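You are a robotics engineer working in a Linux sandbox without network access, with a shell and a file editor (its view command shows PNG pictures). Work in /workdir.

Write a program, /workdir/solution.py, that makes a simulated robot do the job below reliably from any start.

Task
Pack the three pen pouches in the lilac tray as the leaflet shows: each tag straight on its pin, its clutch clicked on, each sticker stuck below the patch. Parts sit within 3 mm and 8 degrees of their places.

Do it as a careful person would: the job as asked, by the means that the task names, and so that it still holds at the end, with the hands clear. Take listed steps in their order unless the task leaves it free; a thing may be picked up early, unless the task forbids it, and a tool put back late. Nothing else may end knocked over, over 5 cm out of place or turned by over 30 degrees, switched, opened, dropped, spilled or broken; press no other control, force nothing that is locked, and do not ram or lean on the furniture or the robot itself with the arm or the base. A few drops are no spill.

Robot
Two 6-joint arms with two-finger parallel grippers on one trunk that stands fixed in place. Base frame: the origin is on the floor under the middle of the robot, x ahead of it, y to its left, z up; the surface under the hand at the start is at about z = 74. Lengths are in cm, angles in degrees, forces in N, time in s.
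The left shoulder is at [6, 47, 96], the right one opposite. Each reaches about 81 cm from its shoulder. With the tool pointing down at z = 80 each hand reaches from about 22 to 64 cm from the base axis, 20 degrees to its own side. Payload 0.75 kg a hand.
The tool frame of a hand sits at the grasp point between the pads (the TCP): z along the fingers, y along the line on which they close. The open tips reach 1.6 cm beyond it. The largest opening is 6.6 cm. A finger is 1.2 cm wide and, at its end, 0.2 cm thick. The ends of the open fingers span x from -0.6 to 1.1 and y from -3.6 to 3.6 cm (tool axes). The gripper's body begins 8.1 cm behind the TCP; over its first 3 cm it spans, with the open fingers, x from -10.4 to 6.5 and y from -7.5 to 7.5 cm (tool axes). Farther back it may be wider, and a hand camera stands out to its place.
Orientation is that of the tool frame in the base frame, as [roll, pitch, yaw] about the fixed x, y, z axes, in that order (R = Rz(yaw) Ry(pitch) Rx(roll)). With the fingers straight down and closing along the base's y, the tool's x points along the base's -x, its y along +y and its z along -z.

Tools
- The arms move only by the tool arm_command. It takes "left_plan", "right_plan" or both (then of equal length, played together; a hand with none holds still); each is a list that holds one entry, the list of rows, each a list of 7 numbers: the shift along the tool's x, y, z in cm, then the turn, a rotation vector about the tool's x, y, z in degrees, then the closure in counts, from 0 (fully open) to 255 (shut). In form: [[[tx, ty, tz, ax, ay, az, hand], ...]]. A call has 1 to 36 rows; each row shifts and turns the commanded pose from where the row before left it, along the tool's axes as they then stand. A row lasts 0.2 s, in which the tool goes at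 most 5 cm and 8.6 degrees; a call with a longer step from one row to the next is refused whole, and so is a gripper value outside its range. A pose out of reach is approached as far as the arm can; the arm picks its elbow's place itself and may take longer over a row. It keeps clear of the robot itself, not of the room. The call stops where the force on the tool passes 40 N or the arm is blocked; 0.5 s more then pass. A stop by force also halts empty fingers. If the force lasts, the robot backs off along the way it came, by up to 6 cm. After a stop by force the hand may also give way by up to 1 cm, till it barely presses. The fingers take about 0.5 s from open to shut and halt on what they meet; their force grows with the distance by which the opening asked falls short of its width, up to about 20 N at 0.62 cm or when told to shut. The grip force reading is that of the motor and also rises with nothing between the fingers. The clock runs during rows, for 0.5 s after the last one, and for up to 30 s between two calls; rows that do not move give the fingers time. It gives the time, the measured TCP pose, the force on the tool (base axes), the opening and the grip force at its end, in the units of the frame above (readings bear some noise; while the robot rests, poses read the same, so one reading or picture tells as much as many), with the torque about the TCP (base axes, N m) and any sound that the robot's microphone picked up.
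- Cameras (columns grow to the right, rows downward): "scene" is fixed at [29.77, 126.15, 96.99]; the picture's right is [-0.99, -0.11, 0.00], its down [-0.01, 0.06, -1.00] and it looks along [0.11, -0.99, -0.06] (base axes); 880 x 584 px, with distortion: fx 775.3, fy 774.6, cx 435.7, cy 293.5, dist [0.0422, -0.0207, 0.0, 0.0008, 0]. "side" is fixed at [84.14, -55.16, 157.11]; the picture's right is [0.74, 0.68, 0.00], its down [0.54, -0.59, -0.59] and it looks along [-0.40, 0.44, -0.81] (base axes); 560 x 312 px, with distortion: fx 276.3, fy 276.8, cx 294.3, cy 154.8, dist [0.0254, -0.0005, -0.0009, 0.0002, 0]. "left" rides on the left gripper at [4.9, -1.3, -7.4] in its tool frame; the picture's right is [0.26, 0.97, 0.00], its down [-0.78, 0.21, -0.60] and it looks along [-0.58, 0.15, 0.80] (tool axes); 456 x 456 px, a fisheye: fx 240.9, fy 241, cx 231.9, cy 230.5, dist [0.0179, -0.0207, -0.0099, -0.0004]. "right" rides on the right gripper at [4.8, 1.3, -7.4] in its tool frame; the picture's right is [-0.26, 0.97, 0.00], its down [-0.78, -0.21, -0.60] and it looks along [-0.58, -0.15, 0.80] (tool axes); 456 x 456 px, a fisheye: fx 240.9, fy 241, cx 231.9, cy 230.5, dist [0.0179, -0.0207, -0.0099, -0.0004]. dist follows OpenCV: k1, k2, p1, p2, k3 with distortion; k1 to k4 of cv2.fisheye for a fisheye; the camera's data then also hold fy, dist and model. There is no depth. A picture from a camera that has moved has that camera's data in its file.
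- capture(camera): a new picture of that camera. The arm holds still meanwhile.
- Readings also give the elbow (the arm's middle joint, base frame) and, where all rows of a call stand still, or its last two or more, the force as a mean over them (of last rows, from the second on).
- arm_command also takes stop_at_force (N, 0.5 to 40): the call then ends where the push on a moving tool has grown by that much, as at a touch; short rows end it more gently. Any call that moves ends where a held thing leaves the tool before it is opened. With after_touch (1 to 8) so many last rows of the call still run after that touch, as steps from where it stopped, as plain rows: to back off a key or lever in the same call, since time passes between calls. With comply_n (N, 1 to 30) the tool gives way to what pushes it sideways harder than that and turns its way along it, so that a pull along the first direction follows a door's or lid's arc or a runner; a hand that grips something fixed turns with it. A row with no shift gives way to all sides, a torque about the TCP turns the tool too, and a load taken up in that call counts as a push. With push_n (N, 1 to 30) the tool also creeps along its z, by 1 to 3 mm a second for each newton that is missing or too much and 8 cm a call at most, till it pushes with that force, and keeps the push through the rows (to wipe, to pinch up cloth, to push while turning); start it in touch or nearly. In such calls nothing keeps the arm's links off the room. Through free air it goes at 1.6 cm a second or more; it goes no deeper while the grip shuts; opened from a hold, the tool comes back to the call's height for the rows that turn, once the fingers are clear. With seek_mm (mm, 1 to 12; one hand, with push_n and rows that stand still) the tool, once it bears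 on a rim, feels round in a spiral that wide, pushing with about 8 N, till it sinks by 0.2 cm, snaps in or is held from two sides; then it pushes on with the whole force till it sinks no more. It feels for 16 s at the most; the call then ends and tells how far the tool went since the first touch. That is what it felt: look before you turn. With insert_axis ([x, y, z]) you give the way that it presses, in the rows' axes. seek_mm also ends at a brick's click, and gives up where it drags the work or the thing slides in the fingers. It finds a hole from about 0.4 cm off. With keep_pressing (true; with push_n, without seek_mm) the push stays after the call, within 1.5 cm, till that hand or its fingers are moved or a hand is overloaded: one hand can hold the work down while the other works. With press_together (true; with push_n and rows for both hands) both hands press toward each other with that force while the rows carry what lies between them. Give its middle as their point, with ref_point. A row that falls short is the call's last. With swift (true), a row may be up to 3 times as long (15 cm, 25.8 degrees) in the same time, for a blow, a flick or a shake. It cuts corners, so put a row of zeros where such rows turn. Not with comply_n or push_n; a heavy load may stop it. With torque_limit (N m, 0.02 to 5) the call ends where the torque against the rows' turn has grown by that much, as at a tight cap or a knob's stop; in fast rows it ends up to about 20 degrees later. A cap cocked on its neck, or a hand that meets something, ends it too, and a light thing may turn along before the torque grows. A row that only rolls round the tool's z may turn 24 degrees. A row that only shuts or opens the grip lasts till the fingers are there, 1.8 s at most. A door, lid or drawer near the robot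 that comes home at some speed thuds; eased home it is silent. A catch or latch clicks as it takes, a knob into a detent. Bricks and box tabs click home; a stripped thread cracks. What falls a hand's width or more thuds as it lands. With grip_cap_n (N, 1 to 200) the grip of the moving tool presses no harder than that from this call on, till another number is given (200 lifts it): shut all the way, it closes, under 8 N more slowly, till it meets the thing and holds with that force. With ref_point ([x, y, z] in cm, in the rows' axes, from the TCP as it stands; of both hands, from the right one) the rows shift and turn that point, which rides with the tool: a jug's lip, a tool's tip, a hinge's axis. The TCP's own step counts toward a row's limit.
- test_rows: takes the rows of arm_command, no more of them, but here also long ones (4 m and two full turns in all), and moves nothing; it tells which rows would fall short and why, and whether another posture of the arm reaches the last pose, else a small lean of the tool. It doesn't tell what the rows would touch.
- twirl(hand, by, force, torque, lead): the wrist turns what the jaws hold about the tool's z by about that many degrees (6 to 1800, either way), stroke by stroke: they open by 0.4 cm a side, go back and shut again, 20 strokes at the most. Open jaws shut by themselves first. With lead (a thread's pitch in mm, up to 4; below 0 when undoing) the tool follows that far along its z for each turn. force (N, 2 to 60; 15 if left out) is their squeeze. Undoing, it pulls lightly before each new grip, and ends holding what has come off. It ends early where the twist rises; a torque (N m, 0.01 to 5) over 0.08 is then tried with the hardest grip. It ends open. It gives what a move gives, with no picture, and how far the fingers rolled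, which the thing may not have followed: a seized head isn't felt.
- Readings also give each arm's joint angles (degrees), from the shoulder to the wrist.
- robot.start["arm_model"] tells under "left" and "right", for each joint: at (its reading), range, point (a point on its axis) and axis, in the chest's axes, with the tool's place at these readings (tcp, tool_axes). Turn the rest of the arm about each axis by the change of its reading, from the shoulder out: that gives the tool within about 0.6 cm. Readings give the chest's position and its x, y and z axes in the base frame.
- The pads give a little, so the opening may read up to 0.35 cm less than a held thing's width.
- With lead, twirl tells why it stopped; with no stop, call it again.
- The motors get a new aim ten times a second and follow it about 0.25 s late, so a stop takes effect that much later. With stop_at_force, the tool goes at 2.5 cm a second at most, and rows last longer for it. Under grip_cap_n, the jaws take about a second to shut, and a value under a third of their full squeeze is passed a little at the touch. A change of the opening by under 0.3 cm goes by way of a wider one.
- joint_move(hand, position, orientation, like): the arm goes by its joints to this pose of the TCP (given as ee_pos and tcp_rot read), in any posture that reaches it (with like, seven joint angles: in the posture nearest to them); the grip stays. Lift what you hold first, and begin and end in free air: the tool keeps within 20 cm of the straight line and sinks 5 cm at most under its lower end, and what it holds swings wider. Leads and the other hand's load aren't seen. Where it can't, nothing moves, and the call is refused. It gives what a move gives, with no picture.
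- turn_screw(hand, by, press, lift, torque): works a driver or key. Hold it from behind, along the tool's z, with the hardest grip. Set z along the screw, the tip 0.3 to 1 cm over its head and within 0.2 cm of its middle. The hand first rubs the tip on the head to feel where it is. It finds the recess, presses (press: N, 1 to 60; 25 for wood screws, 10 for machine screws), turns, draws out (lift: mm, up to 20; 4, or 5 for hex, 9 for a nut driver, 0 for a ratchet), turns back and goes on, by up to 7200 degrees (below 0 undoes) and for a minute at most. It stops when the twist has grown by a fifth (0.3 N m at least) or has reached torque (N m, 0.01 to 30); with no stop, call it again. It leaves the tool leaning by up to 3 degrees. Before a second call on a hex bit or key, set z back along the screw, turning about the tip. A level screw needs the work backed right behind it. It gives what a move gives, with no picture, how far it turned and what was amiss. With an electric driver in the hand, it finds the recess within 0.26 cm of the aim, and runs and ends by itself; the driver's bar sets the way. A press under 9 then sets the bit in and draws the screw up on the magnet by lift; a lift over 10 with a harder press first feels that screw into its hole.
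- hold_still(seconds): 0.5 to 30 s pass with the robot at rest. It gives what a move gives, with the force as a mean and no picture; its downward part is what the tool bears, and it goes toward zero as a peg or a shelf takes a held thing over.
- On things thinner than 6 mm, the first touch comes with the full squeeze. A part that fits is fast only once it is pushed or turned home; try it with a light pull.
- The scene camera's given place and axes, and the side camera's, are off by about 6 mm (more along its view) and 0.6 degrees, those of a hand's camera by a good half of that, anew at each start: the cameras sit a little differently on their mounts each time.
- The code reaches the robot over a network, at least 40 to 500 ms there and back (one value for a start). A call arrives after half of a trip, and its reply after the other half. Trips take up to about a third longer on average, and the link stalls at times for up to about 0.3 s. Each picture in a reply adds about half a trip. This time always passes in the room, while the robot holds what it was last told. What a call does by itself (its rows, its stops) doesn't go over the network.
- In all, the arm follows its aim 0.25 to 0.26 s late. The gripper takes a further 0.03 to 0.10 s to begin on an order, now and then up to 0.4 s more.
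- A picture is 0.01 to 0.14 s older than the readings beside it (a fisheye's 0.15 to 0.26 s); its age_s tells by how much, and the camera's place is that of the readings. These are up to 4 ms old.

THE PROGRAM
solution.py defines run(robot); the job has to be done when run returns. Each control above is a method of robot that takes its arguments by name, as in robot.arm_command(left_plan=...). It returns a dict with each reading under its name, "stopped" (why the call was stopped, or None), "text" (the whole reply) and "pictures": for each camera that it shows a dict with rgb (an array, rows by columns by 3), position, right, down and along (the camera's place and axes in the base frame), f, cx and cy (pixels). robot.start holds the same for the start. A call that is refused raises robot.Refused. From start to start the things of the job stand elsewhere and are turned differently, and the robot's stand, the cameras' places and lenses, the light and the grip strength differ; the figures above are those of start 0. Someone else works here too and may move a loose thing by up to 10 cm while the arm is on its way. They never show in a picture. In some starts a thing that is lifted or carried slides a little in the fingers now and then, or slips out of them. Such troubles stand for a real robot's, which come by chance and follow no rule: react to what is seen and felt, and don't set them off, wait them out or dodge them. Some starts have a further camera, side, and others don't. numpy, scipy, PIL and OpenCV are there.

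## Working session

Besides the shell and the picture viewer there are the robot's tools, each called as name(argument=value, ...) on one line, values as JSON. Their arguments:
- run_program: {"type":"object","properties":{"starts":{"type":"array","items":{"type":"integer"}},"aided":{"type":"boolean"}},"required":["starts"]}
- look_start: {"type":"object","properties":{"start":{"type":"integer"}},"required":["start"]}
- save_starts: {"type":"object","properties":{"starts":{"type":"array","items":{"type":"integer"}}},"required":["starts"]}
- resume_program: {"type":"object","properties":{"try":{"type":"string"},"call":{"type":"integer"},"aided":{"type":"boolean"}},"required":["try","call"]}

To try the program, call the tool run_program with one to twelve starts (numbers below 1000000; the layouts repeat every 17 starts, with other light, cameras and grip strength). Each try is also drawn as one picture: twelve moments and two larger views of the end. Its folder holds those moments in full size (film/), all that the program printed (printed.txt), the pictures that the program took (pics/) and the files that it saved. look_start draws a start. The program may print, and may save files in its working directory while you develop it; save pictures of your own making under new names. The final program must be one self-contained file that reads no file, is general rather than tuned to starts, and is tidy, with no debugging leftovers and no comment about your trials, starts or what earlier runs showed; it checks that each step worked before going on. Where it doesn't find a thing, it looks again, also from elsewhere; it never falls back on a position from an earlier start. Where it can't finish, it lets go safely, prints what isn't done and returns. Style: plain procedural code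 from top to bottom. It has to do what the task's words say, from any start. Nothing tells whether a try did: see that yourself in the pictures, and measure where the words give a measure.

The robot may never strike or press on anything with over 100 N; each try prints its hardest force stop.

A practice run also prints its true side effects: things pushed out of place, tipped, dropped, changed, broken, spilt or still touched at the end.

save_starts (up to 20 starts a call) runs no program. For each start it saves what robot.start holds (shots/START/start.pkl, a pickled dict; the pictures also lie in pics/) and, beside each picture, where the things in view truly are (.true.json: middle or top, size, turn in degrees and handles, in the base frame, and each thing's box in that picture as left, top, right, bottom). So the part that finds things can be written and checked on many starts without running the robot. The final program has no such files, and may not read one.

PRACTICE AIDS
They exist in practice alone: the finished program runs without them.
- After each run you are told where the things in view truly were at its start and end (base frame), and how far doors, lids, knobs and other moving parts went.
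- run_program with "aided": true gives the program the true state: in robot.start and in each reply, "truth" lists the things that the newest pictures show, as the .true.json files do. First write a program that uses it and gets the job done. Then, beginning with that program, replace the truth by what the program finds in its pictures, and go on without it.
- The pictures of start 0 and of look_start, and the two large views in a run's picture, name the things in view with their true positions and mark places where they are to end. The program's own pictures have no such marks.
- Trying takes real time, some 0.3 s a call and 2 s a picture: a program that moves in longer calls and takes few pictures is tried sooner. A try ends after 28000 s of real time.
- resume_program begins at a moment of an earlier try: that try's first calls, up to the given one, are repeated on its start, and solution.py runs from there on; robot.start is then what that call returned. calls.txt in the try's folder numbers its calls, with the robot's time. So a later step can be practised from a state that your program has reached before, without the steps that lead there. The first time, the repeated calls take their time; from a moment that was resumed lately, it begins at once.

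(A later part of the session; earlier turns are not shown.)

run_program(starts=[50004,50005,50006,50007,50008,50009,50010,50011,50012,50013,50014,50015])

```text
start 50004: the program ran to its end; ended at 1134 s after 461 calls; force stops 0; side effects: none; picture: runs/070_start50004/film.png
truly, at the start (base frame, cm): black pen pouch middle [42.1, 19.0, 77.0], turned -88.0 degrees; small hang tag middle [35.9, -26.5, 76.2], turned -87.0 degrees; domed sticker middle [35.9, -41.1, 76.3], turned -90.0 degrees; blue pen pouch middle [42.5, 10.5, 77.0], turned -91.0 degrees; small hang tag middle [42.5, -26.5, 76.2], turned -94.0 degrees; domed sticker middle [42.5, -41.1, 76.3], turned -90.0 degrees; red pen pouch middle [46.1, 40.5, 76.1], turned -88.0 degrees; small hang tag middle [49.1, -26.5, 76.2], turned -88.0 degrees; domed sticker middle [49.1, -41.1, 76.3], turned -90.0 degrees; pin clutch middle [63.4, -45.3, 74.6], turned -66.0 degrees; pin clutch middle [57.6, -29.7, 74.6], turned -91.0 degrees; pin clutch middle [29.7, -27.2, 74.6], turned -85.0 degrees; lilac packing tray middle [43.3, -7.5, 75.7], turned -90.0 degrees; green work board middle [42.5, -7.5, 75.0], turned -90.0 degrees
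truly, at the end (base frame, cm): black pen pouch middle [43.5, 0.7, 77.4], turned -90.0 degrees; small hang tag middle [48.4, -15.6, 78.6], turned -88.0 degrees; domed sticker middle [38.3, -15.4, 78.6], turned -93.0 degrees; blue pen pouch middle [43.5, -7.5, 77.4], turned -91.0 degrees; small hang tag middle [48.5, 0.6, 78.6], turned -89.0 degrees; domed sticker middle [38.2, -7.5, 78.6], turned -90.0 degrees; red pen pouch middle [43.4, -15.5, 77.4], turned -90.0 degrees; small hang tag middle [48.4, -7.5, 78.6], turned -91.0 degrees; domed sticker middle [38.3, 0.6, 78.6], turned -90.0 degrees; pin clutch middle [49.8, -7.5, 79.3], turned -20.0 degrees; pin clutch middle [49.8, 0.7, 79.3], turned -89.0 degrees; pin clutch middle [49.7, -15.5, 79.3], turned -38.0 degrees

start 50005: the program ran to its end; ended at 28 s after 12 calls; force stops 0; side effects: none; picture: runs/070_start50005/film.png
truly, at the start (base frame, cm): black pen pouch middle [47.1, 24.0, 77.0], turned -88.0 degrees; small hang tag middle [40.9, -21.5, 76.2], turned -87.0 degrees; domed sticker middle [40.9, -36.1, 76.3], turned -90.0 degrees; blue pen pouch middle [47.5, 15.5, 77.0], turned -91.0 degrees; small hang tag middle [47.5, -21.5, 76.2], turned -94.0 degrees; domed sticker middle [47.5, -36.1, 76.3], turned -90.0 degrees; red pen pouch middle [50.4, 35.6, 77.0], turned 52.0 degrees; small hang tag middle [54.1, -21.5, 76.2], turned -88.0 degrees; domed sticker middle [54.1, -36.1, 76.3], turned -90.0 degrees; pin clutch middle [59.1, -19.5, 75.5], turned -68.0 degrees; pin clutch middle [31.6, -40.9, 74.6], turned 26.0 degrees; pin clutch middle [60.2, -33.0, 74.7], turned 113.0 degrees; lilac packing tray middle [48.3, -2.5, 75.7], turned -90.0 degrees; green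 work board middle [47.5, -2.5, 75.0], turned -90.0 degrees
truly, at the end (base frame, cm): black pen pouch middle [47.1, 24.0, 77.0], turned -88.0 degrees; small hang tag middle [40.9, -21.5, 76.2], turned -87.0 degrees; domed sticker middle [40.9, -36.1, 76.3], turned -90.0 degrees; blue pen pouch middle [47.5, 15.5, 77.0], turned -91.0 degrees; small hang tag middle [47.5, -21.5, 76.2], turned -94.0 degrees; domed sticker middle [47.5, -36.1, 76.3], turned -90.0 degrees; red pen pouch middle [50.4, 35.6, 77.0], turned 52.0 degrees; small hang tag middle [54.1, -21.5, 76.2], turned -88.0 degrees; domed sticker middle [54.1, -36.1, 76.3], turned -90.0 degrees; pin clutch middle [59.1, -19.5, 75.5], turned -68.0 degrees; pin clutch middle [31.6, -40.9, 74.6], turned 26.0 degrees; pin clutch middle [60.2, -33.0, 74.7], turned 113.0 degrees
The tray wasn't made out.
Not done: the red pouch isn't in its place.
Not done: the blue pouch isn't in its place.
Not done: the black pouch isn't in its place.
Not done: the red pouch's tag isn't in its place.
Not done: the blue pouch's tag isn't in its place.
Not done: the black pouch's tag isn't in its place.
Not done: the red pouch's clutch isn't in its place.
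Not done: the blue pouch's clutch isn't in its place.
Not done: the black pouch's clutch isn't in its place.
Not done: the red pouch's sticker isn't in its place.
Not done: the blue pouch's sticker isn't in its place.
Not done: the black pouch's sticker isn't in its place.

start 50006: the program ran to its end; ended at 1183 s after 539 calls; force stops 0; side effects: none; picture: runs/070_start50006/film.png
truly, at the start (base frame, cm): black pen pouch middle [42.1, 9.0, 77.0], turned -88.0 degrees; small hang tag middle [35.9, -36.5, 76.2], turned -87.0 degrees; domed sticker middle [35.9, -51.1, 76.3], turned -90.0 degrees; blue pen pouch middle [42.5, 0.5, 77.0], turned -91.0 degrees; small hang tag middle [42.5, -36.5, 76.2], turned -94.0 degrees; domed sticker middle [42.5, -51.1, 76.3], turned -90.0 degrees; red pen pouch middle [44.5, 22.5, 76.9], turned -14.0 degrees; small hang tag middle [49.1, -36.5, 76.2], turned -88.0 degrees; domed sticker middle [49.1, -51.1, 76.3], turned -90.0 degrees; pin clutch middle [54.3, -33.2, 75.5], turned 77.0 degrees; pin clutch middle [36.1, -62.6, 74.6], turned -14.0 degrees; pin clutch middle [26.7, -40.9, 74.6], turned -122.0 degrees; lilac packing tray middle [43.3, -17.5, 75.7], turned -90.0 degrees; green work board middle [42.5, -17.5, 75.0], turned -90.0 degrees
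truly, at the end (base frame, cm): black pen pouch middle [43.4, -9.3, 77.4], turned -91.0 degrees; small hang tag middle [48.3, -25.3, 78.6], turned -87.0 degrees; domed sticker middle [38.4, -17.4, 78.6], turned -90.0 degrees; blue pen pouch middle [43.5, -17.3, 77.4], turned -91.0 degrees; small hang tag middle [48.3, -9.4, 78.6], turned -88.0 degrees; domed sticker middle [38.1, -25.2, 78.6], turned -91.0 degrees; red pen pouch middle [43.4, -25.2, 77.4], turned -90.0 degrees; small hang tag middle [48.5, -17.4, 78.6], turned -87.0 degrees; domed sticker middle [38.2, -9.3, 78.6], turned -92.0 degrees; pin clutch middle [49.6, -9.4, 79.3], turned 108.0 degrees; pin clutch middle [49.6, -25.3, 79.3], turned -59.0 degrees; pin clutch middle [49.7, -17.4, 79.3], turned -93.0 degrees; green work board middle [42.5, -17.5, 75.0], turned -90.0 degrees; lilac packing tray middle [43.4, -17.4, 75.7], turned -90.0 degrees

start 50007: the program ran to its end; ended at 2153 s after 856 calls; force stops 0; side effects: none; picture: runs/070_start50007/film.png
truly, at the start (base frame, cm): black pen pouch middle [52.2, 19.4, 76.1], turned -95.0 degrees; small hang tag middle [35.9, -46.5, 76.2], turned -87.0 degrees; domed sticker middle [35.9, -61.1, 76.3], turned -90.0 degrees; blue pen pouch middle [30.7, -4.8, 77.0], turned -55.0 degrees; small hang tag middle [42.5, -46.5, 76.2], turned -94.0 degrees; domed sticker middle [42.5, -61.1, 76.3], turned -90.0 degrees; red pen pouch middle [50.2, 0.8, 77.0], turned 117.0 degrees; small hang tag middle [49.1, -46.5, 76.2], turned -88.0 degrees; domed sticker middle [49.1, -61.1, 76.3], turned -90.0 degrees; pin clutch middle [27.9, -26.3, 74.6], turned 157.0 degrees; pin clutch middle [55.5, -56.4, 74.6], turned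 23.0 degrees; pin clutch middle [41.8, -69.6, 74.6], turned -98.0 degrees; lilac packing tray middle [43.3, -27.5, 75.7], turned -90.0 degrees; green work board middle [42.5, -27.5, 75.0], turned -90.0 degrees; tagging leaflet middle [77.3, -36.4, 87.3], turned -97.0 degrees
truly, at the end (base frame, cm): black pen pouch middle [43.3, -19.4, 77.4], turned -90.0 degrees; small hang tag middle [48.3, -35.3, 78.6], turned -88.0 degrees; domed sticker middle [38.4, -27.4, 78.6], turned -90.0 degrees; blue pen pouch middle [43.5, -27.4, 77.4], turned -90.0 degrees; small hang tag middle [48.3, -19.4, 78.6], turned -91.0 degrees; domed sticker middle [38.2, -19.4, 78.7], turned -90.0 degrees; red pen pouch middle [43.3, -35.3, 77.4], turned -90.0 degrees; small hang tag middle [48.4, -27.5, 78.6], turned -89.0 degrees; domed sticker middle [51.6, -41.7, 75.0], turned 84.0 degrees; pin clutch middle [49.6, -19.4, 79.3], turned 158.0 degrees; pin clutch middle [49.8, -27.4, 79.3], turned 69.0 degrees; pin clutch middle [49.6, -35.3, 79.3], turned -111.0 degrees; green work board middle [42.5, -27.5, 75.0], turned -90.0 degrees; lilac packing tray middle [43.4, -27.4, 75.7], turned -90.0 degrees
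Not done: the red pouch's sticker isn't in its place.

start 50008: the program ran to its end; ended at 1326 s after 573 calls; force stops 0; side effects: none; picture: runs/070_start50008/film.png
truly, at the start (base frame, cm): black pen pouch middle [52.1, 24.0, 77.0], turned -88.0 degrees; small hang tag middle [45.9, -21.5, 76.2], turned -87.0 degrees; domed sticker middle [45.9, -36.1, 76.3], turned -90.0 degrees; blue pen pouch middle [52.5, 15.5, 77.0], turned -91.0 degrees; small hang tag middle [52.5, -21.5, 76.2], turned -94.0 degrees; domed sticker middle [52.5, -36.1, 76.3], turned -90.0 degrees; red pen pouch middle [44.6, 32.6, 77.0], turned 80.0 degrees; small hang tag middle [59.1, -21.5, 76.2], turned -88.0 degrees; domed sticker middle [59.1, -36.1, 76.3], turned -90.0 degrees; pin clutch middle [54.4, -45.4, 74.6], turned -69.0 degrees; pin clutch middle [36.3, -6.8, 74.6], turned 44.0 degrees; pin clutch middle [68.2, -31.4, 74.6], turned -132.0 degrees; lilac packing tray middle [53.3, -2.5, 75.7], turned -90.0 degrees; green work board middle [52.5, -2.5, 75.0], turned -90.0 degrees
truly, at the end (base frame, cm): black pen pouch middle [53.5, 5.2, 77.4], turned -91.0 degrees; small hang tag middle [58.3, -10.5, 78.6], turned -90.0 degrees; domed sticker middle [48.3, -2.7, 78.6], turned -90.0 degrees; blue pen pouch middle [53.5, -2.7, 77.4], turned -90.0 degrees; small hang tag middle [58.5, 5.1, 78.6], turned -89.0 degrees; domed sticker middle [48.4, -10.5, 78.6], turned -90.0 degrees; red pen pouch middle [53.4, -10.6, 77.4], turned -90.0 degrees; small hang tag middle [58.4, -2.8, 78.6], turned -89.0 degrees; domed sticker middle [48.3, 5.2, 78.6], turned -91.0 degrees; pin clutch middle [59.7, -10.6, 79.3], turned -39.0 degrees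; pin clutch middle [59.8, 5.1, 79.3], turned 43.0 degrees; pin clutch middle [59.8, -2.7, 79.3], turned -70.0 degrees

start 50009: the program ran to its end; ended at 1381 s after 531 calls; force stops 0; side effects: none; picture: runs/070_start50009/film.png
truly, at the start (base frame, cm): black pen pouch middle [33.7, 22.7, 77.0], turned -57.0 degrees; small hang tag middle [35.9, -26.5, 76.2], turned -87.0 degrees; domed sticker middle [35.9, -41.1, 76.3], turned -90.0 degrees; blue pen pouch middle [42.5, 10.5, 77.0], turned -91.0 degrees; small hang tag middle [42.5, -26.5, 76.2], turned -94.0 degrees; domed sticker middle [42.5, -41.1, 76.3], turned -90.0 degrees; red pen pouch middle [52.3, 26.0, 77.0], turned -90.0 degrees; small hang tag middle [49.1, -26.5, 76.2], turned -88.0 degrees; domed sticker middle [49.1, -41.1, 76.3], turned -90.0 degrees; pin clutch middle [57.5, -13.5, 74.6], turned -37.0 degrees; pin clutch middle [31.0, -41.1, 75.5], turned 140.0 degrees; pin clutch middle [55.5, -32.0, 74.7], turned 77.0 degrees; lilac packing tray middle [43.3, -7.5, 75.7], turned -90.0 degrees; green work board middle [42.5, -7.5, 75.0], turned -90.0 degrees
truly, at the end (base frame, cm): black pen pouch middle [43.6, 0.8, 77.4], turned -90.0 degrees; small hang tag middle [48.5, -15.5, 78.6], turned -87.0 degrees; domed sticker middle [38.4, -15.4, 78.6], turned -91.0 degrees; blue pen pouch middle [43.6, -7.4, 77.4], turned -91.0 degrees; small hang tag middle [48.5, -7.5, 78.6], turned -88.0 degrees; domed sticker middle [38.5, -7.5, 78.6], turned -91.0 degrees; red pen pouch middle [43.5, -15.3, 77.4], turned -91.0 degrees; small hang tag middle [48.6, 0.7, 78.6], turned -89.0 degrees; domed sticker middle [38.5, 0.7, 78.6], turned -90.0 degrees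; pin clutch middle [49.9, 0.8, 79.3], turned -68.0 degrees; pin clutch middle [49.8, -7.5, 79.3], turned -72.0 degrees; pin clutch middle [49.8, -15.5, 79.3], turned 18.0 degrees
truly, parts that move: brown mailer right front ear turns from 90 (shut) to 0 (open) degrees: -0 at the start, -0 to -0 on the way, -0 at the end

start 50010: the program ran to its end; ended at 1240 s after 502 calls; force stops 0; side effects: none; picture: runs/070_start50010/film.png
truly, at the start (base frame, cm): black pen pouch middle [42.1, 19.0, 77.0], turned -88.0 degrees; small hang tag middle [35.9, -26.5, 76.2], turned -87.0 degrees; domed sticker middle [35.9, -41.1, 76.3], turned -90.0 degrees; blue pen pouch middle [53.1, 10.9, 77.0], turned 83.0 degrees; small hang tag middle [42.5, -26.5, 76.2], turned -94.0 degrees; domed sticker middle [42.5, -41.1, 76.3], turned -90.0 degrees; red pen pouch middle [50.9, 28.9, 77.0], turned 112.0 degrees; small hang tag middle [49.1, -26.5, 76.2], turned -88.0 degrees; domed sticker middle [49.1, -41.1, 76.3], turned -90.0 degrees; pin clutch middle [55.4, -36.2, 74.6], turned -115.0 degrees; pin clutch middle [58.0, -42.7, 74.6], turned -86.0 degrees; pin clutch middle [57.9, -25.4, 74.6], turned 162.0 degrees; lilac packing tray middle [43.3, -7.5, 75.7], turned -90.0 degrees; green work board middle [42.5, -7.5, 75.0], turned -90.0 degrees
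truly, at the end (base frame, cm): black pen pouch middle [43.5, 0.7, 77.4], turned -90.0 degrees; small hang tag middle [48.2, -15.5, 78.6], turned -87.0 degrees; domed sticker middle [38.3, -15.3, 78.6], turned -90.0 degrees; blue pen pouch middle [43.4, -7.4, 77.4], turned -91.0 degrees; small hang tag middle [48.4, 0.5, 78.6], turned -87.0 degrees; domed sticker middle [38.2, -7.4, 78.6], turned -92.0 degrees; red pen pouch middle [43.3, -15.3, 77.4], turned -90.0 degrees; small hang tag middle [48.4, -7.5, 78.6], turned -87.0 degrees; domed sticker middle [38.4, 0.8, 78.6], turned -91.0 degrees; pin clutch middle [49.7, -7.5, 79.3], turned -71.0 degrees; pin clutch middle [49.8, 0.6, 79.3], turned -41.0 degrees; pin clutch middle [49.6, -15.3, 79.3], turned -125.0 degrees

start 50011: the program ran to its end; ended at 1224 s after 512 calls; force stops 0; side effects: none; picture: runs/070_start50011/film.png
truly, at the start (base frame, cm): black pen pouch middle [44.0, 15.1, 77.0], turned -85.0 degrees; small hang tag middle [40.9, -31.5, 76.2], turned -87.0 degrees; domed sticker middle [40.9, -46.1, 76.3], turned -90.0 degrees; blue pen pouch middle [51.2, 5.0, 77.0], turned -85.0 degrees; small hang tag middle [47.5, -31.5, 76.2], turned -94.0 degrees; domed sticker middle [47.5, -46.1, 76.3], turned -90.0 degrees; red pen pouch middle [48.7, 27.3, 76.9], turned 59.0 degrees; small hang tag middle [54.1, -31.5, 76.2], turned -88.0 degrees; domed sticker middle [54.1, -46.1, 76.3], turned -90.0 degrees; pin clutch middle [29.1, -40.4, 74.6], turned 136.0 degrees; pin clutch middle [62.2, -23.9, 74.6], turned 171.0 degrees; pin clutch middle [60.4, -19.3, 74.6], turned -127.0 degrees; lilac packing tray middle [48.3, -12.5, 75.7], turned -90.0 degrees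; green work board middle [47.5, -12.5, 75.0], turned -90.0 degrees
truly, at the end (base frame, cm): black pen pouch middle [48.6, -4.5, 77.4], turned -90.0 degrees; small hang tag middle [53.5, -12.3, 78.6], turned -91.0 degrees; domed sticker middle [43.4, -12.4, 78.6], turned -90.0 degrees; blue pen pouch middle [48.5, -12.3, 77.4], turned -90.0 degrees; small hang tag middle [53.5, -4.5, 78.6], turned -88.0 degrees; domed sticker middle [43.5, -4.4, 78.6], turned -90.0 degrees; red pen pouch middle [48.4, -20.4, 77.4], turned -91.0 degrees; small hang tag middle [53.4, -20.6, 78.6], turned -87.0 degrees; domed sticker middle [43.4, -20.4, 78.6], turned -89.0 degrees; pin clutch middle [54.7, -20.5, 79.3], turned 75.0 degrees; pin clutch middle [54.8, -4.5, 79.3], turned -174.0 degrees; pin clutch middle [54.8, -12.3, 79.3], turned -81.0 degrees

start 50012: the program ran to its end; ended at 1141 s after 510 calls; force stops 0; side effects: none; picture: runs/070_start50012/film.png
truly, at the start (base frame, cm): black pen pouch middle [36.8, 32.8, 76.1], turned 65.0 degrees; small hang tag middle [35.9, -31.5, 76.2], turned -87.0 degrees; domed sticker middle [35.9, -46.1, 76.3], turned -90.0 degrees; blue pen pouch middle [44.6, 7.4, 77.0], turned -92.0 degrees; small hang tag middle [42.5, -31.5, 76.2], turned -94.0 degrees; domed sticker middle [42.5, -46.1, 76.3], turned -90.0 degrees; red pen pouch middle [49.2, 19.5, 77.0], turned 81.0 degrees; small hang tag middle [49.1, -31.5, 76.2], turned -88.0 degrees; domed sticker middle [49.1, -46.1, 76.3], turned -90.0 degrees; pin clutch middle [57.3, -41.7, 74.6], turned -97.0 degrees; pin clutch middle [52.0, -38.9, 75.5], turned 124.0 degrees; pin clutch middle [60.0, -31.7, 74.6], turned -132.0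 degrees; lilac packing tray middle [43.3, -12.5, 75.7], turned -90.0 degrees; green work board middle [42.5, -12.5, 75.0], turned -90.0 degrees
truly, at the end (base frame, cm): black pen pouch middle [43.6, -4.5, 77.4], turned -90.0 degrees; small hang tag middle [48.5, -20.6, 78.6], turned -91.0 degrees; domed sticker middle [38.4, -20.4, 78.6], turned -92.0 degrees; blue pen pouch middle [43.6, -12.4, 77.4], turned -90.0 degrees; small hang tag middle [48.5, -4.5, 78.6], turned -90.0 degrees; domed sticker middle [38.5, -4.6, 78.6], turned -90.0 degrees; red pen pouch middle [43.5, -20.5, 77.4], turned -91.0 degrees; small hang tag middle [48.6, -12.4, 78.6], turned -89.0 degrees; domed sticker middle [38.4, -12.4, 78.6], turned -90.0 degrees; pin clutch middle [49.8, -12.4, 79.3], turned -53.0 degrees; pin clutch middle [49.8, -4.5, 79.3], turned 154.0 degrees; pin clutch middle [49.7, -20.6, 79.3], turned -86.0 degrees; green work board middle [42.5, -12.5, 75.0], turned -90.0 degrees

start 50013: the program ran to its end; ended at 1054 s after 479 calls; force stops 0; side effects: none; picture: runs/070_start50013/film.png
truly, at the start (base frame, cm): black pen pouch middle [36.1, 18.1, 77.0], turned -174.0 degrees; small hang tag middle [35.9, -31.5, 76.2], turned -87.0 degrees; domed sticker middle [35.9, -46.1, 76.3], turned -90.0 degrees; blue pen pouch middle [42.5, 5.5, 77.0], turned -91.0 degrees; small hang tag middle [42.5, -31.5, 76.2], turned -94.0 degrees; domed sticker middle [42.5, -46.1, 76.3], turned -90.0 degrees; red pen pouch middle [47.4, 28.1, 76.8], turned -12.0 degrees; small hang tag middle [49.1, -31.5, 76.2], turned -88.0 degrees; domed sticker middle [49.1, -46.1, 76.3], turned -90.0 degrees; pin clutch middle [58.1, -17.5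, 74.6], turned -150.0 degrees; pin clutch middle [31.1, -57.0, 74.6], turned -156.0 degrees; pin clutch middle [51.0, -26.9, 75.5], turned -92.0 degrees; lilac packing tray middle [43.3, -12.5, 75.7], turned -90.0 degrees; green work board middle [42.5, -12.5, 75.0], turned -90.0 degrees; tagging leaflet middle [77.8, -18.2, 87.3], turned -82.0 degrees
truly, at the end (base frame, cm): black pen pouch middle [43.4, -4.4, 77.4], turned -90.0 degrees; small hang tag middle [48.3, -20.4, 78.6], turned -89.0 degrees; domed sticker middle [38.2, -12.4, 78.6], turned -90.0 degrees; blue pen pouch middle [43.4, -12.4, 77.4], turned -90.0 degrees; small hang tag middle [48.4, -4.5, 78.6], turned -85.0 degrees; domed sticker middle [38.4, -4.4, 78.6], turned -91.0 degrees; red pen pouch middle [43.3, -20.5, 77.4], turned -89.0 degrees; small hang tag middle [48.4, -12.4, 78.6], turned -90.0 degrees; domed sticker middle [38.3, -20.4, 78.6], turned -90.0 degrees; pin clutch middle [49.6, -12.4, 79.3], turned -105.0 degrees; pin clutch middle [49.6, -20.4, 79.3], turned 159.0 degrees; pin clutch middle [49.7, -4.5, 79.3], turned -123.0 degrees; green work board middle [42.5, -12.5, 75.0], turned -90.0 degrees; lilac packing tray middle [43.4, -12.5, 75.7], turned -90.0 degrees

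start 50014: the program ran to its end; ended at 1105 s after 463 calls; force stops 0; side effects: none; picture: runs/070_start50014/film.png
truly, at the start (base frame, cm): black pen pouch middle [42.1, 14.0, 77.0], turned -88.0 degrees; small hang tag middle [35.9, -31.5, 76.2], turned -87.0 degrees; domed sticker middle [35.9, -46.1, 76.3], turned -90.0 degrees; blue pen pouch middle [42.5, 5.5, 77.0], turned -91.0 degrees; small hang tag middle [42.5, -31.5, 76.2], turned -94.0 degrees; domed sticker middle [42.5, -46.1, 76.3], turned -90.0 degrees; red pen pouch middle [47.0, 30.0, 76.1], turned -83.0 degrees; small hang tag middle [49.1, -31.5, 76.2], turned -88.0 degrees; domed sticker middle [49.1, -46.1, 76.3], turned -90.0 degrees; pin clutch middle [45.8, -39.8, 75.5], turned 151.0 degrees; pin clutch middle [31.9, -47.5, 75.5], turned 128.0 degrees; pin clutch middle [59.0, -52.7, 74.6], turned -105.0 degrees; lilac packing tray middle [43.3, -12.5, 75.7], turned -90.0 degrees; green work board middle [42.5, -12.5, 75.0], turned -90.0 degrees
truly, at the end (base frame, cm): black pen pouch middle [43.4, -4.6, 77.4], turned -91.0 degrees; small hang tag middle [48.3, -12.7, 78.6], turned -88.0 degrees; domed sticker middle [38.2, -20.5, 78.6], turned -91.0 degrees; blue pen pouch middle [43.4, -12.6, 77.4], turned -90.0 degrees; small hang tag middle [48.4, -4.7, 78.6], turned -87.0 degrees; domed sticker middle [38.3, -4.4, 78.6], turned -91.0 degrees; red pen pouch middle [43.4, -20.4, 77.4], turned -90.0 degrees; small hang tag middle [48.3, -20.6, 78.6], turned -86.0 degrees; domed sticker middle [38.3, -12.6, 78.7], turned -90.0 degrees; pin clutch middle [49.6, -12.7, 79.3], turned 180.0 degrees; pin clutch middle [49.6, -20.5, 79.3], turned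 143.0 degrees; pin clutch middle [49.7, -4.7, 79.3], turned -61.0 degrees; green work board middle [42.5, -12.5, 75.0], turned -90.0 degrees; lilac packing tray middle [43.4, -12.6, 75.7], turned -90.0 degrees

start 50015: the program ran to its end; ended at 1062 s after 488 calls; force stops 0; side effects: none; picture: runs/070_start50015/film.png
truly, at the start (base frame, cm): black pen pouch middle [51.7, 15.5, 77.0], turned -107.0 degrees; small hang tag middle [40.9, -31.5, 76.2], turned -87.0 degrees; domed sticker middle [40.9, -46.1, 76.3], turned -90.0 degrees; blue pen pouch middle [47.5, 5.5, 77.0], turned -91.0 degrees; small hang tag middle [47.5, -31.5, 76.2], turned -94.0 degrees; domed sticker middle [47.5, -46.1, 76.3], turned -90.0 degrees; red pen pouch middle [48.4, 28.1, 76.8], turned 67.0 degrees; small hang tag middle [54.1, -31.5, 76.2], turned -88.0 degrees; domed sticker middle [54.1, -46.1, 76.3], turned -90.0 degrees; pin clutch middle [31.5, -35.4, 74.6], turned 151.0 degrees; pin clutch middle [69.4, -32.6, 74.6], turned -175.0 degrees; pin clutch middle [33.7, -17.0, 74.6], turned 4.0 degrees; lilac packing tray middle [48.3, -12.5, 75.7], turned -90.0 degrees; green work board middle [47.5, -12.5, 75.0], turned -90.0 degrees
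truly, at the end (base frame, cm): black pen pouch middle [48.5, -4.5, 77.4], turned -91.0 degrees; small hang tag middle [53.4, -20.5, 78.6], turned -91.0 degrees; domed sticker middle [43.4, -20.6, 78.6], turned -87.0 degrees; blue pen pouch middle [48.4, -12.5, 77.4], turned -91.0 degrees; small hang tag middle [53.5, -4.8, 78.6], turned -86.0 degrees; domed sticker middle [43.3, -12.4, 78.6], turned -90.0 degrees; red pen pouch middle [48.4, -20.5, 77.4], turned -89.0 degrees; small hang tag middle [53.4, -12.6, 78.6], turned -88.0 degrees; domed sticker middle [43.3, -4.5, 78.6], turned -90.0 degrees; pin clutch middle [54.7, -20.5, 79.3], turned 167.0 degrees; pin clutch middle [54.8, -4.6, 79.3], turned -147.0 degrees; pin clutch middle [54.7, -12.6, 79.3], turned 34.0 degrees
```

```bash
cd /workdir; cat src/49_room.py src/50_tray.py; cat runs/070_start50005/calls.txt; ls runs/070_start50005 runs/070_start50005/pics
```

```text
# ---------------------------------------------------------------- keeping clear

TABLE, BOARD, RAIL, POCKET_FLOOR = -2.5, -1.6, -0.4, -1.2      # heights over the tray's top
WORK_AREA = np.array([(-19, -53), (27, 58)])                   # the part of the table on which things may lie
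LEAFLET_FOOT, LEAFLET_LEAN, SIDE_WALL = 17.0, 30 * DEG, -53.0
SAFE_HEIGHT = 6.5                                              # nothing on the table reaches up to here
RECOIL = np.array([0, -9, 6, 0, 0, 0]) * DEG
TRAY_HALF = (9.8, 12.3)
# The tray's pocket floors, ribs, sides and ends: middle of the top and half sizes.
TRAY_PARTS = ([((0, 0, POCKET_FLOOR), TRAY_HALF)] + [((0, y, 0), (9.8, 1.25)) for y in (4, -4)]
              + [((0, y, 0), (9.8, 0.8)) for y in (11.5, -11.5)] + [((x, 0, 0), (0.7, 12.3)) for x in (9.1, -9.1)])
# Points on the gripper's body, its motor, its camera and the wrist, in the fingertips' frame.
BODY_POINTS = np.vstack([list(product(np.linspace(-10.75, 6.15, 9), np.linspace(-7.5, 7.5, 8), (-9.7, -12.7))),
                         [(x, y, z) for x, z in ((-12.5, -13.5), (6.2, -8.2), (3, -7.5), (5, -22), (-5, -22))
                          for y in (-3.2, -1.6, 0, 1.6, 3.2)]])
# The front and the top of the robot's own plate from a shoulder, and balls (middle and radius) that must stay off it.
PLATE = np.array([12.0, -12.5])
HAND_BALLS = np.array([(x, side * y, z, radius) for side in (1, -1) for x, y, z, radius in
                       ((0, 3, -3.5, 1), (0, 3, -6.5, 3.8), (0, 3, -12, 5.2), (1, 6, -8, 1), (6, 0, -9, 1.5))])


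def block(pose, half):
    """An obstacle: all that lies under a rectangle in the x-y plane of a pose."""
    return SimpleNamespace(top=pose[2, 3], half=np.array([*half, 0]), into=inverse(pose))


def block_round(thing):
    upright = level(ORIGIN, yaw_of(thing.pose))
    points = apply(inverse(upright) @ thing.pose, thing.kind.hull)
    half, high = np.ptp(points, axis=0)[:2] / 2, points.max(axis=0)
    return block(upright @ frame(high - (*half, 0)), half)


def blocks_of(job, things):
    """The table, the board, the tray, the rails and these things as obstacles."""
    blocks = [block(level((0, 0, TABLE)), (999, 999)), block(level((-0.8, 0, BOARD)), (12, 39))] + job.rails
    blocks += [block(job.tray @ frame(place), half) for place, half in TRAY_PARTS]
    for thing in things:
        pose = level(thing.pose[:3, 3]) if thing.kind is CLUTCH else thing.pose
        if tilt_of(pose) > 44 * DEG:
            blocks.append(block_round(thing))
        else:
            blocks += [block(pose @ frame(place), half) for place, half in thing.kind.parts]
    return blocks


def heights(blocks, points):
    """The height of the topmost obstacle at each point."""
    return np.max([np.where((np.abs(apply(each.into, points)) < each.half)[..., :2].all(axis=-1), each.top, TABLE)
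                   for each in blocks], axis=0)


def clearance(blocks, points):
    """How far points stay from some obstacles."""
    least = 99
    for each in blocks:
        local = apply(each.into, points)
        local[:, :2] = np.abs(local[:, :2])
        least = min(least, (local - each.half).max(axis=1).min())
    return least


def finger_points(opening):
    corners = finger_corners(opening)
    return np.vstack([np.linspace(corners[:, k], corners[:, k + 1], count).reshape(-1, 3) for k, count in enumerate((9, 3, 3))])


def from_plate(job, points):
    """How far points lie before and above the front edge of the robot's plate."""
    arm = job.arms["right"]
    return (points - apply(arm.base, arm.shoulder))[..., [0, 2]] - PLATE


def is_behind_plate(job, eyes, place):
    """Whether the robot's plate hides a place from cameras."""
    (back, up), (ahead, down) = from_plate(job, eyes).T, from_plate(job, place)
    return (back < 0.5) & (up * ahead - down * back < 1.5 * (ahead - back))


def leaflet_foot(job, y):
    """How near the leaflet's foot may come: it stands about square to the tray, beyond all that has been seen on the table."""
    seen_x, seen_y = np.transpose(job.before_leaflet)
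    return np.maximum(LEAFLET_FOOT, (seen_x + 1.5 - 0.27 * np.abs(y[:, None] - seen_y)).max(axis=1))


def body_clearance(job, blocks, tip):
    """How far the gripper's body stays from obstacles, the leaning leaflet, the side wall and the robot's plate."""
    points = apply(tip, BODY_POINTS)
    x, y, z = points.T
    wall = min(SIDE_WALL, apply(job.arms["right"].base, job.arms["right"].shoulder)[1] - 15)
    plate = np.linalg.norm(np.maximum(from_plate(job, apply(tip, HAND_BALLS[:, :3])), 0), axis=1) - HAND_BALLS[:, 3] - 0.5
    return min(clearance(blocks, points), (leaflet_foot(job, y) + (z - TABLE) * np.tan(LEAFLET_LEAN) - x).min() + 1,
               (y - wall).min(), plate.min())


def is_clear(job, arm, tip, margin):
    """Whether the hand, with what it carries, keeps a margin all round at this pose."""
    blocks = blocks_of(job, job.things)
    return (clearance(blocks, apply(tip, np.vstack([finger_points(arm.opening), *arm.load]))) > margin
            and body_clearance(job, blocks, tip) > margin)


def travel(job, arm, tip):
    """Go up, across and down to a pose in free air, with the other arm out of the way; a stopped arm draws up and back."""
    if job.working not in (arm, None):
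        park(job, job.working)
    job.working, here = arm, frame(place_of(arm), arm.meant)
    if apart(here, tip) < 9 and np.linalg.norm(turn_between(here, tip)) < 20 * DEG:
        corners = [raised(pose, max(here[2, 3], tip[2, 3] + 0.5) - pose[2, 3]) for pose in (here, tip)]
        if all(is_clear(job, arm, frame(place, arm.meant), 0.8) for place in np.linspace(*np.array(corners)[:, :3, 3], 5)):
            return go(arm, *corners, tip, step=2)
    points = np.vstack([BODY_POINTS, finger_points(arm.opening), *arm.load])
    lifts = [max(0, SAFE_HEIGHT + 0.5 - apply(pose, points)[:, 2].min()) for pose in (here, tip)]
    ways = []
    for more, draw in ((0, 0), (2, 0), (5, 0), (10, 0), (6, 7), (14, 14)):
        corners = [shifted(pose, about_z(heading(arm, pose[:3, 3])) @ (-draw, 0, lift + more))
                   for pose, lift in zip((here, tip), lifts)]
        across = [tip_pose(arm, q) for q in np.linspace(*joints_for(arm, np.array(corners)), 14)[1:-1]]
        room = min(min(apply(pose, points)[:, 2].min() - SAFE_HEIGHT, body_clearance(job, [], pose)) for pose in across)
        ways.append((room, [raised(here, lifts[0]), *corners, raised(tip, lifts[1]), tip]))
        if room > 0:
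            break
    arrived = go(arm, *max(ways, key=lambda way: way[0])[1])
    if not arrived:
        follow(arm, [arm.q + RECOIL], 1.5)
    return arrived


def park(job, arm):
    for _ in range(4):
        job.working = arm
        if travel(job, arm, pointing(apply(arm.base, arm.shoulder + (22, 0, 2)))):
            job.working = None
            return
    raise RuntimeError(f"the {arm.hand} arm can't get clear")


def look_at(job, place, distance, swing=0, face=None):
    """A picture of a place, with open fingertips pointing at it from about that far; face is an upright side to be seen."""
    options = []
    for arm, turn, pitch, more in product(job.arms.values(), (0, -30, 30), range(0, 56, 11), (0, 4, 8, 14, 22)):
        tip = backed(pointing(place, heading(arm, place) + (turn + swing) * DEG, pitch * DEG), distance + more)
        eye = (tip @ inverse(arm.tips))[:3, 3]
        hidden = is_behind_plate(job, eye, place) + (0 if face is None else max(0, 0.75 - abs(facing(face, eye))))
        cost = strain(arm, tip) + (pitch / 25) ** 2 + abs(turn) / 40 + more / 3 + (arm is not job.working) + 20 * hidden
        options.append((cost, arm, tip))
    options.sort(key=lambda option: option[0])
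    _, arm, tip = next((option for option in options if is_clear(job, *option[1:], 3)), options[0])
    travel(job, arm, tip)
    if arm.closure:
        set_fingers(arm, FULL_OPENING)
    return look(arm)


def viewpoint(job, arm, tip, marks, lift):
    """A pose near tip, turned like it and higher by lift or more, from which the hand's camera sees the marks."""
    view = altered(arm.view, pose=inverse(arm.tips), tips=arm.tips, opening=arm.opening, clear=arm.view.lens.copy())
    mask_fingers(view)
    for points in arm.load:
        mask_out(view, points)
    shifts = np.array(list(product((0, -2, 2, -4, 4, -6), (0, -2, 2, -4, 4), (0, 1.5, 3, 5, 8))))
    poses = np.array([shifted(tip, shift + (0, 0, lift)) for shift in shifts])
    hidden = np.array([np.mean(sample(view.clear, project(view, apply(inverse(pose), marks))) < 0.9) for pose in poses])
    hidden += 1.0 * is_behind_plate(job, (poses @ inverse(arm.tips))[:, :3, 3], marks.mean(axis=0))
    costs = np.linalg.norm(shifts, axis=1) / 4 + 15 * hidden + strain(arm, poses) / 2
    return next((pose for pose in poses[np.argsort(costs)] if is_clear(job, arm, pose, 1.2)), raised(tip, lift + 5))


# ---------------------------------------------------------------- the tray and the arms' calibration

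TRAY_HOLES = np.array([(1.8 * k, y, 0) for y in (4, -4) for k in range(-4, 5)])
TRAY_SLIPS = (-1.8, 1.8, -3.6, 3.6)
HOLE_EDGES = np.vstack([outline(circle(*hole, 0.425), 0.33, -1) for hole in TRAY_HOLES])
TRAY_EDGES = np.vstack([HOLE_EDGES, outline(oblong(0, 0, 0, *TRAY_HALF, 1.2), 0.8)])


def search_tray(view, near, reach):
    """The pose at which the two rows of dark holes fit best within reach of a place, or None."""
    cell = 0.12
    rgb, valid, places = plan_view(view, level(near), reach + 10, reach + 10, cell)
    light = np.log(rgb.mean(axis=2) + 10)
    dark = np.clip(blurred(light, 0.6 / cell) - blurred(light, 0.25 / cell), -0.05, 0.1) * valid
    dark *= blurred(rgb[..., 2] - rgb[..., 1], 0.8 / cell) > -8
    dark = blurred(dark, 0.15 / cell)
    between = np.array([(1.8 * k + 0.9, y, 0) for y in (4, -4) for k in range(-4, 4)])
    beyond = np.array([(x, y, 0) for x in (9, -9) for y in (4, -4)])
    marks = np.vstack([TRAY_HOLES, between, beyond])
    signs = np.repeat([1, -1, -1], [len(TRAY_HOLES), len(between), len(beyond)])
    size, rim, best = len(dark), round(10 / cell), (0, None)
    for yaw in np.arange(-10, 10.1, 2) * DEG:
        for scale in (0.9, 0.95, 1, 1.05, 1.1):
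            offsets = np.round(scale * marks @ about_z(yaw).T / cell).astype(int).clip(-rim, rim) + rim
            score = sum(sign * dark[i:size - 2 * rim + i, j:size - 2 * rim + j] for sign, (i, j, _) in zip(signs, offsets))
            i, j = np.unravel_index(np.argmax(score), score.shape)
            if score[i, j] > best[0]:
                eye = view.pose[:3, 3]
                best = score[i, j], level(eye + (places[i + rim, j + rim] - eye) / scale, yaw)
    return best[1]


def fit_tray(view, guess):
    """The tray's pose near a guess, if both its holes and its rim are found there."""
    spread, fits = [1, 1, 1, 0.08, 0.08, 0.08], []
    for slip in (0, *TRAY_SLIPS):
        fit = fit_outline(view, view.grey, guess @ frame((slip, 0, 0)), HOLE_EDGES, spread, (4, 3, 2))
        fits.append(fit_outline(view, view.grey, fit.pose, TRAY_EDGES, spread, (4, 2, 2)))
    fit = max(fits, key=lambda fit: fit.good.sum())
    rim = slice(len(HOLE_EDGES), None)
    return fit if fit.seen > 0.55 and fit.share > 0.7 and fit.good[rim].sum() > 0.7 * fit.visible[rim].sum() > 20 else None


def add_sighting(view, fit):
    doubt = 4 * fit.covariance + np.diag([0.03] * 3 + [0.07 * DEG] * 3) ** 2
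    view.arm.sightings.append((view.q, inverse(view.pose) @ fit.pose, np.linalg.inv(np.linalg.cholesky(doubt))))
    refit(view.arm)
    view.pose = camera_pose(view.arm, view.q)


def refit(arm):
    """Choose the arm's errors so that its views agree on where the tray and its own fingertips are."""
    def misses(errors):
        fingers = ((arm.mount @ twist(errors[MOUNT]) @ arm.tips)[:3, 3] - FINGERTIP) / 0.04
        return np.concatenate([errors / ERROR_SPREAD, fingers * arm.fingers_seen]
                              + [weight @ six_of(camera_pose(arm, q, errors) @ seen) for q, seen, weight in arm.sightings])

    arm.errors = least_squares(misses, arm.errors, loss="soft_l1", f_scale=2, x_scale=ERROR_SPREAD, max_nfev=15).x
    if not arm.fingers_seen:
        arm.tips = inverse(arm.mount @ twist(arm.errors[MOUNT])) @ frame(FINGERTIP)


def find_tray(job):
    """Look over the table till the tray is seen, and put the world's origin on it."""
    arm = job.arms["right"]
    for place in np.array([(0, 0, 0), (-2, -16, 0), (-2, 14, 0), (6, -8, 0), (-10, 0, 0)]):
        travel(job, arm, backed(pointing(place, heading(arm, place) / 2, 25 * DEG), 18))
        view = look(arm)
        guess = search_tray(view, place, 18)
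        fit = None if guess is None else fit_tray(view, guess)
        if fit:
            for each in job.arms.values():
                each.base = shifted(each.base, -fit.pose[:3, 3] * (1, 1, 0))
            return True
    return False


def calibrate(job, arm, count=8):
    """Look at the tray from postures that differ as much as they can."""
    choices, views = [], []
    for yaw, pitch, roll in product(range(-75, 76, 25), range(0, 61, 15), (-20, 0, 20)):
        axes = pointing(ORIGIN, yaw * DEG, pitch * DEG) @ frame(rotation=about_x(roll * DEG))
        for distance in range(11, 40, 2):
            tip = backed(axes, distance)
            if tip[2, 3] > 9 and strain(arm, tip) < 2:
                choices.append((tip, distance))
                break
    nearest = min(distance for _, distance in choices)
    postures = np.array([joints_for(arm, tip) for tip, distance in choices if distance <= nearest + 7])
    joints = postures * (2, 2, 2, 1, 1, 0.5)
    gaps = -np.linalg.norm(joints - joints.mean(axis=0), axis=1)
    for attempt in range(2 * count):
        pick = np.argmax(gaps)
        spans = np.linalg.norm(joints - joints[pick], axis=1)
        gaps = np.minimum(gaps, spans) if attempt else spans
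        travel(job, arm, tip_pose(arm, postures[pick]))
        view = look(arm)
        guess = search_tray(view, ORIGIN, 6) if len(arm.sightings) < 4 else np.eye(4)
        fit = None if guess is None else fit_tray(view, guess)
        if fit:
            add_sighting(view, fit)
        views.append(view)
        if len(arm.sightings) >= count:
            break
    locate_fingers(arm, views)
    refit(arm)
    return len(arm.sightings) >= 3


1 3.9 s arm_command
2 7.3 s arm_command
3 7.5 s capture
4 10.8 s arm_command
5 10.9 s capture
6 15.3 s arm_command
7 15.4 s capture
8 19.0 s arm_command
9 19.1 s capture
10 22.4 s arm_command
11 22.6 s capture
12 27.5 s arm_command
runs/070_start50005:
calls.txt
film
film.png
pics
printed.txt
solution.py

runs/070_start50005/pics:
000_left.json
000_left.png
000_right.json
000_right.png
000_scene.json
000_scene.png
000_side.json
000_side.png
004_right.json
004_right.png
006_right.json
006_right.png
009_right.json
009_right.png
011_right.json
011_right.png
014_right.json
014_right.png
```

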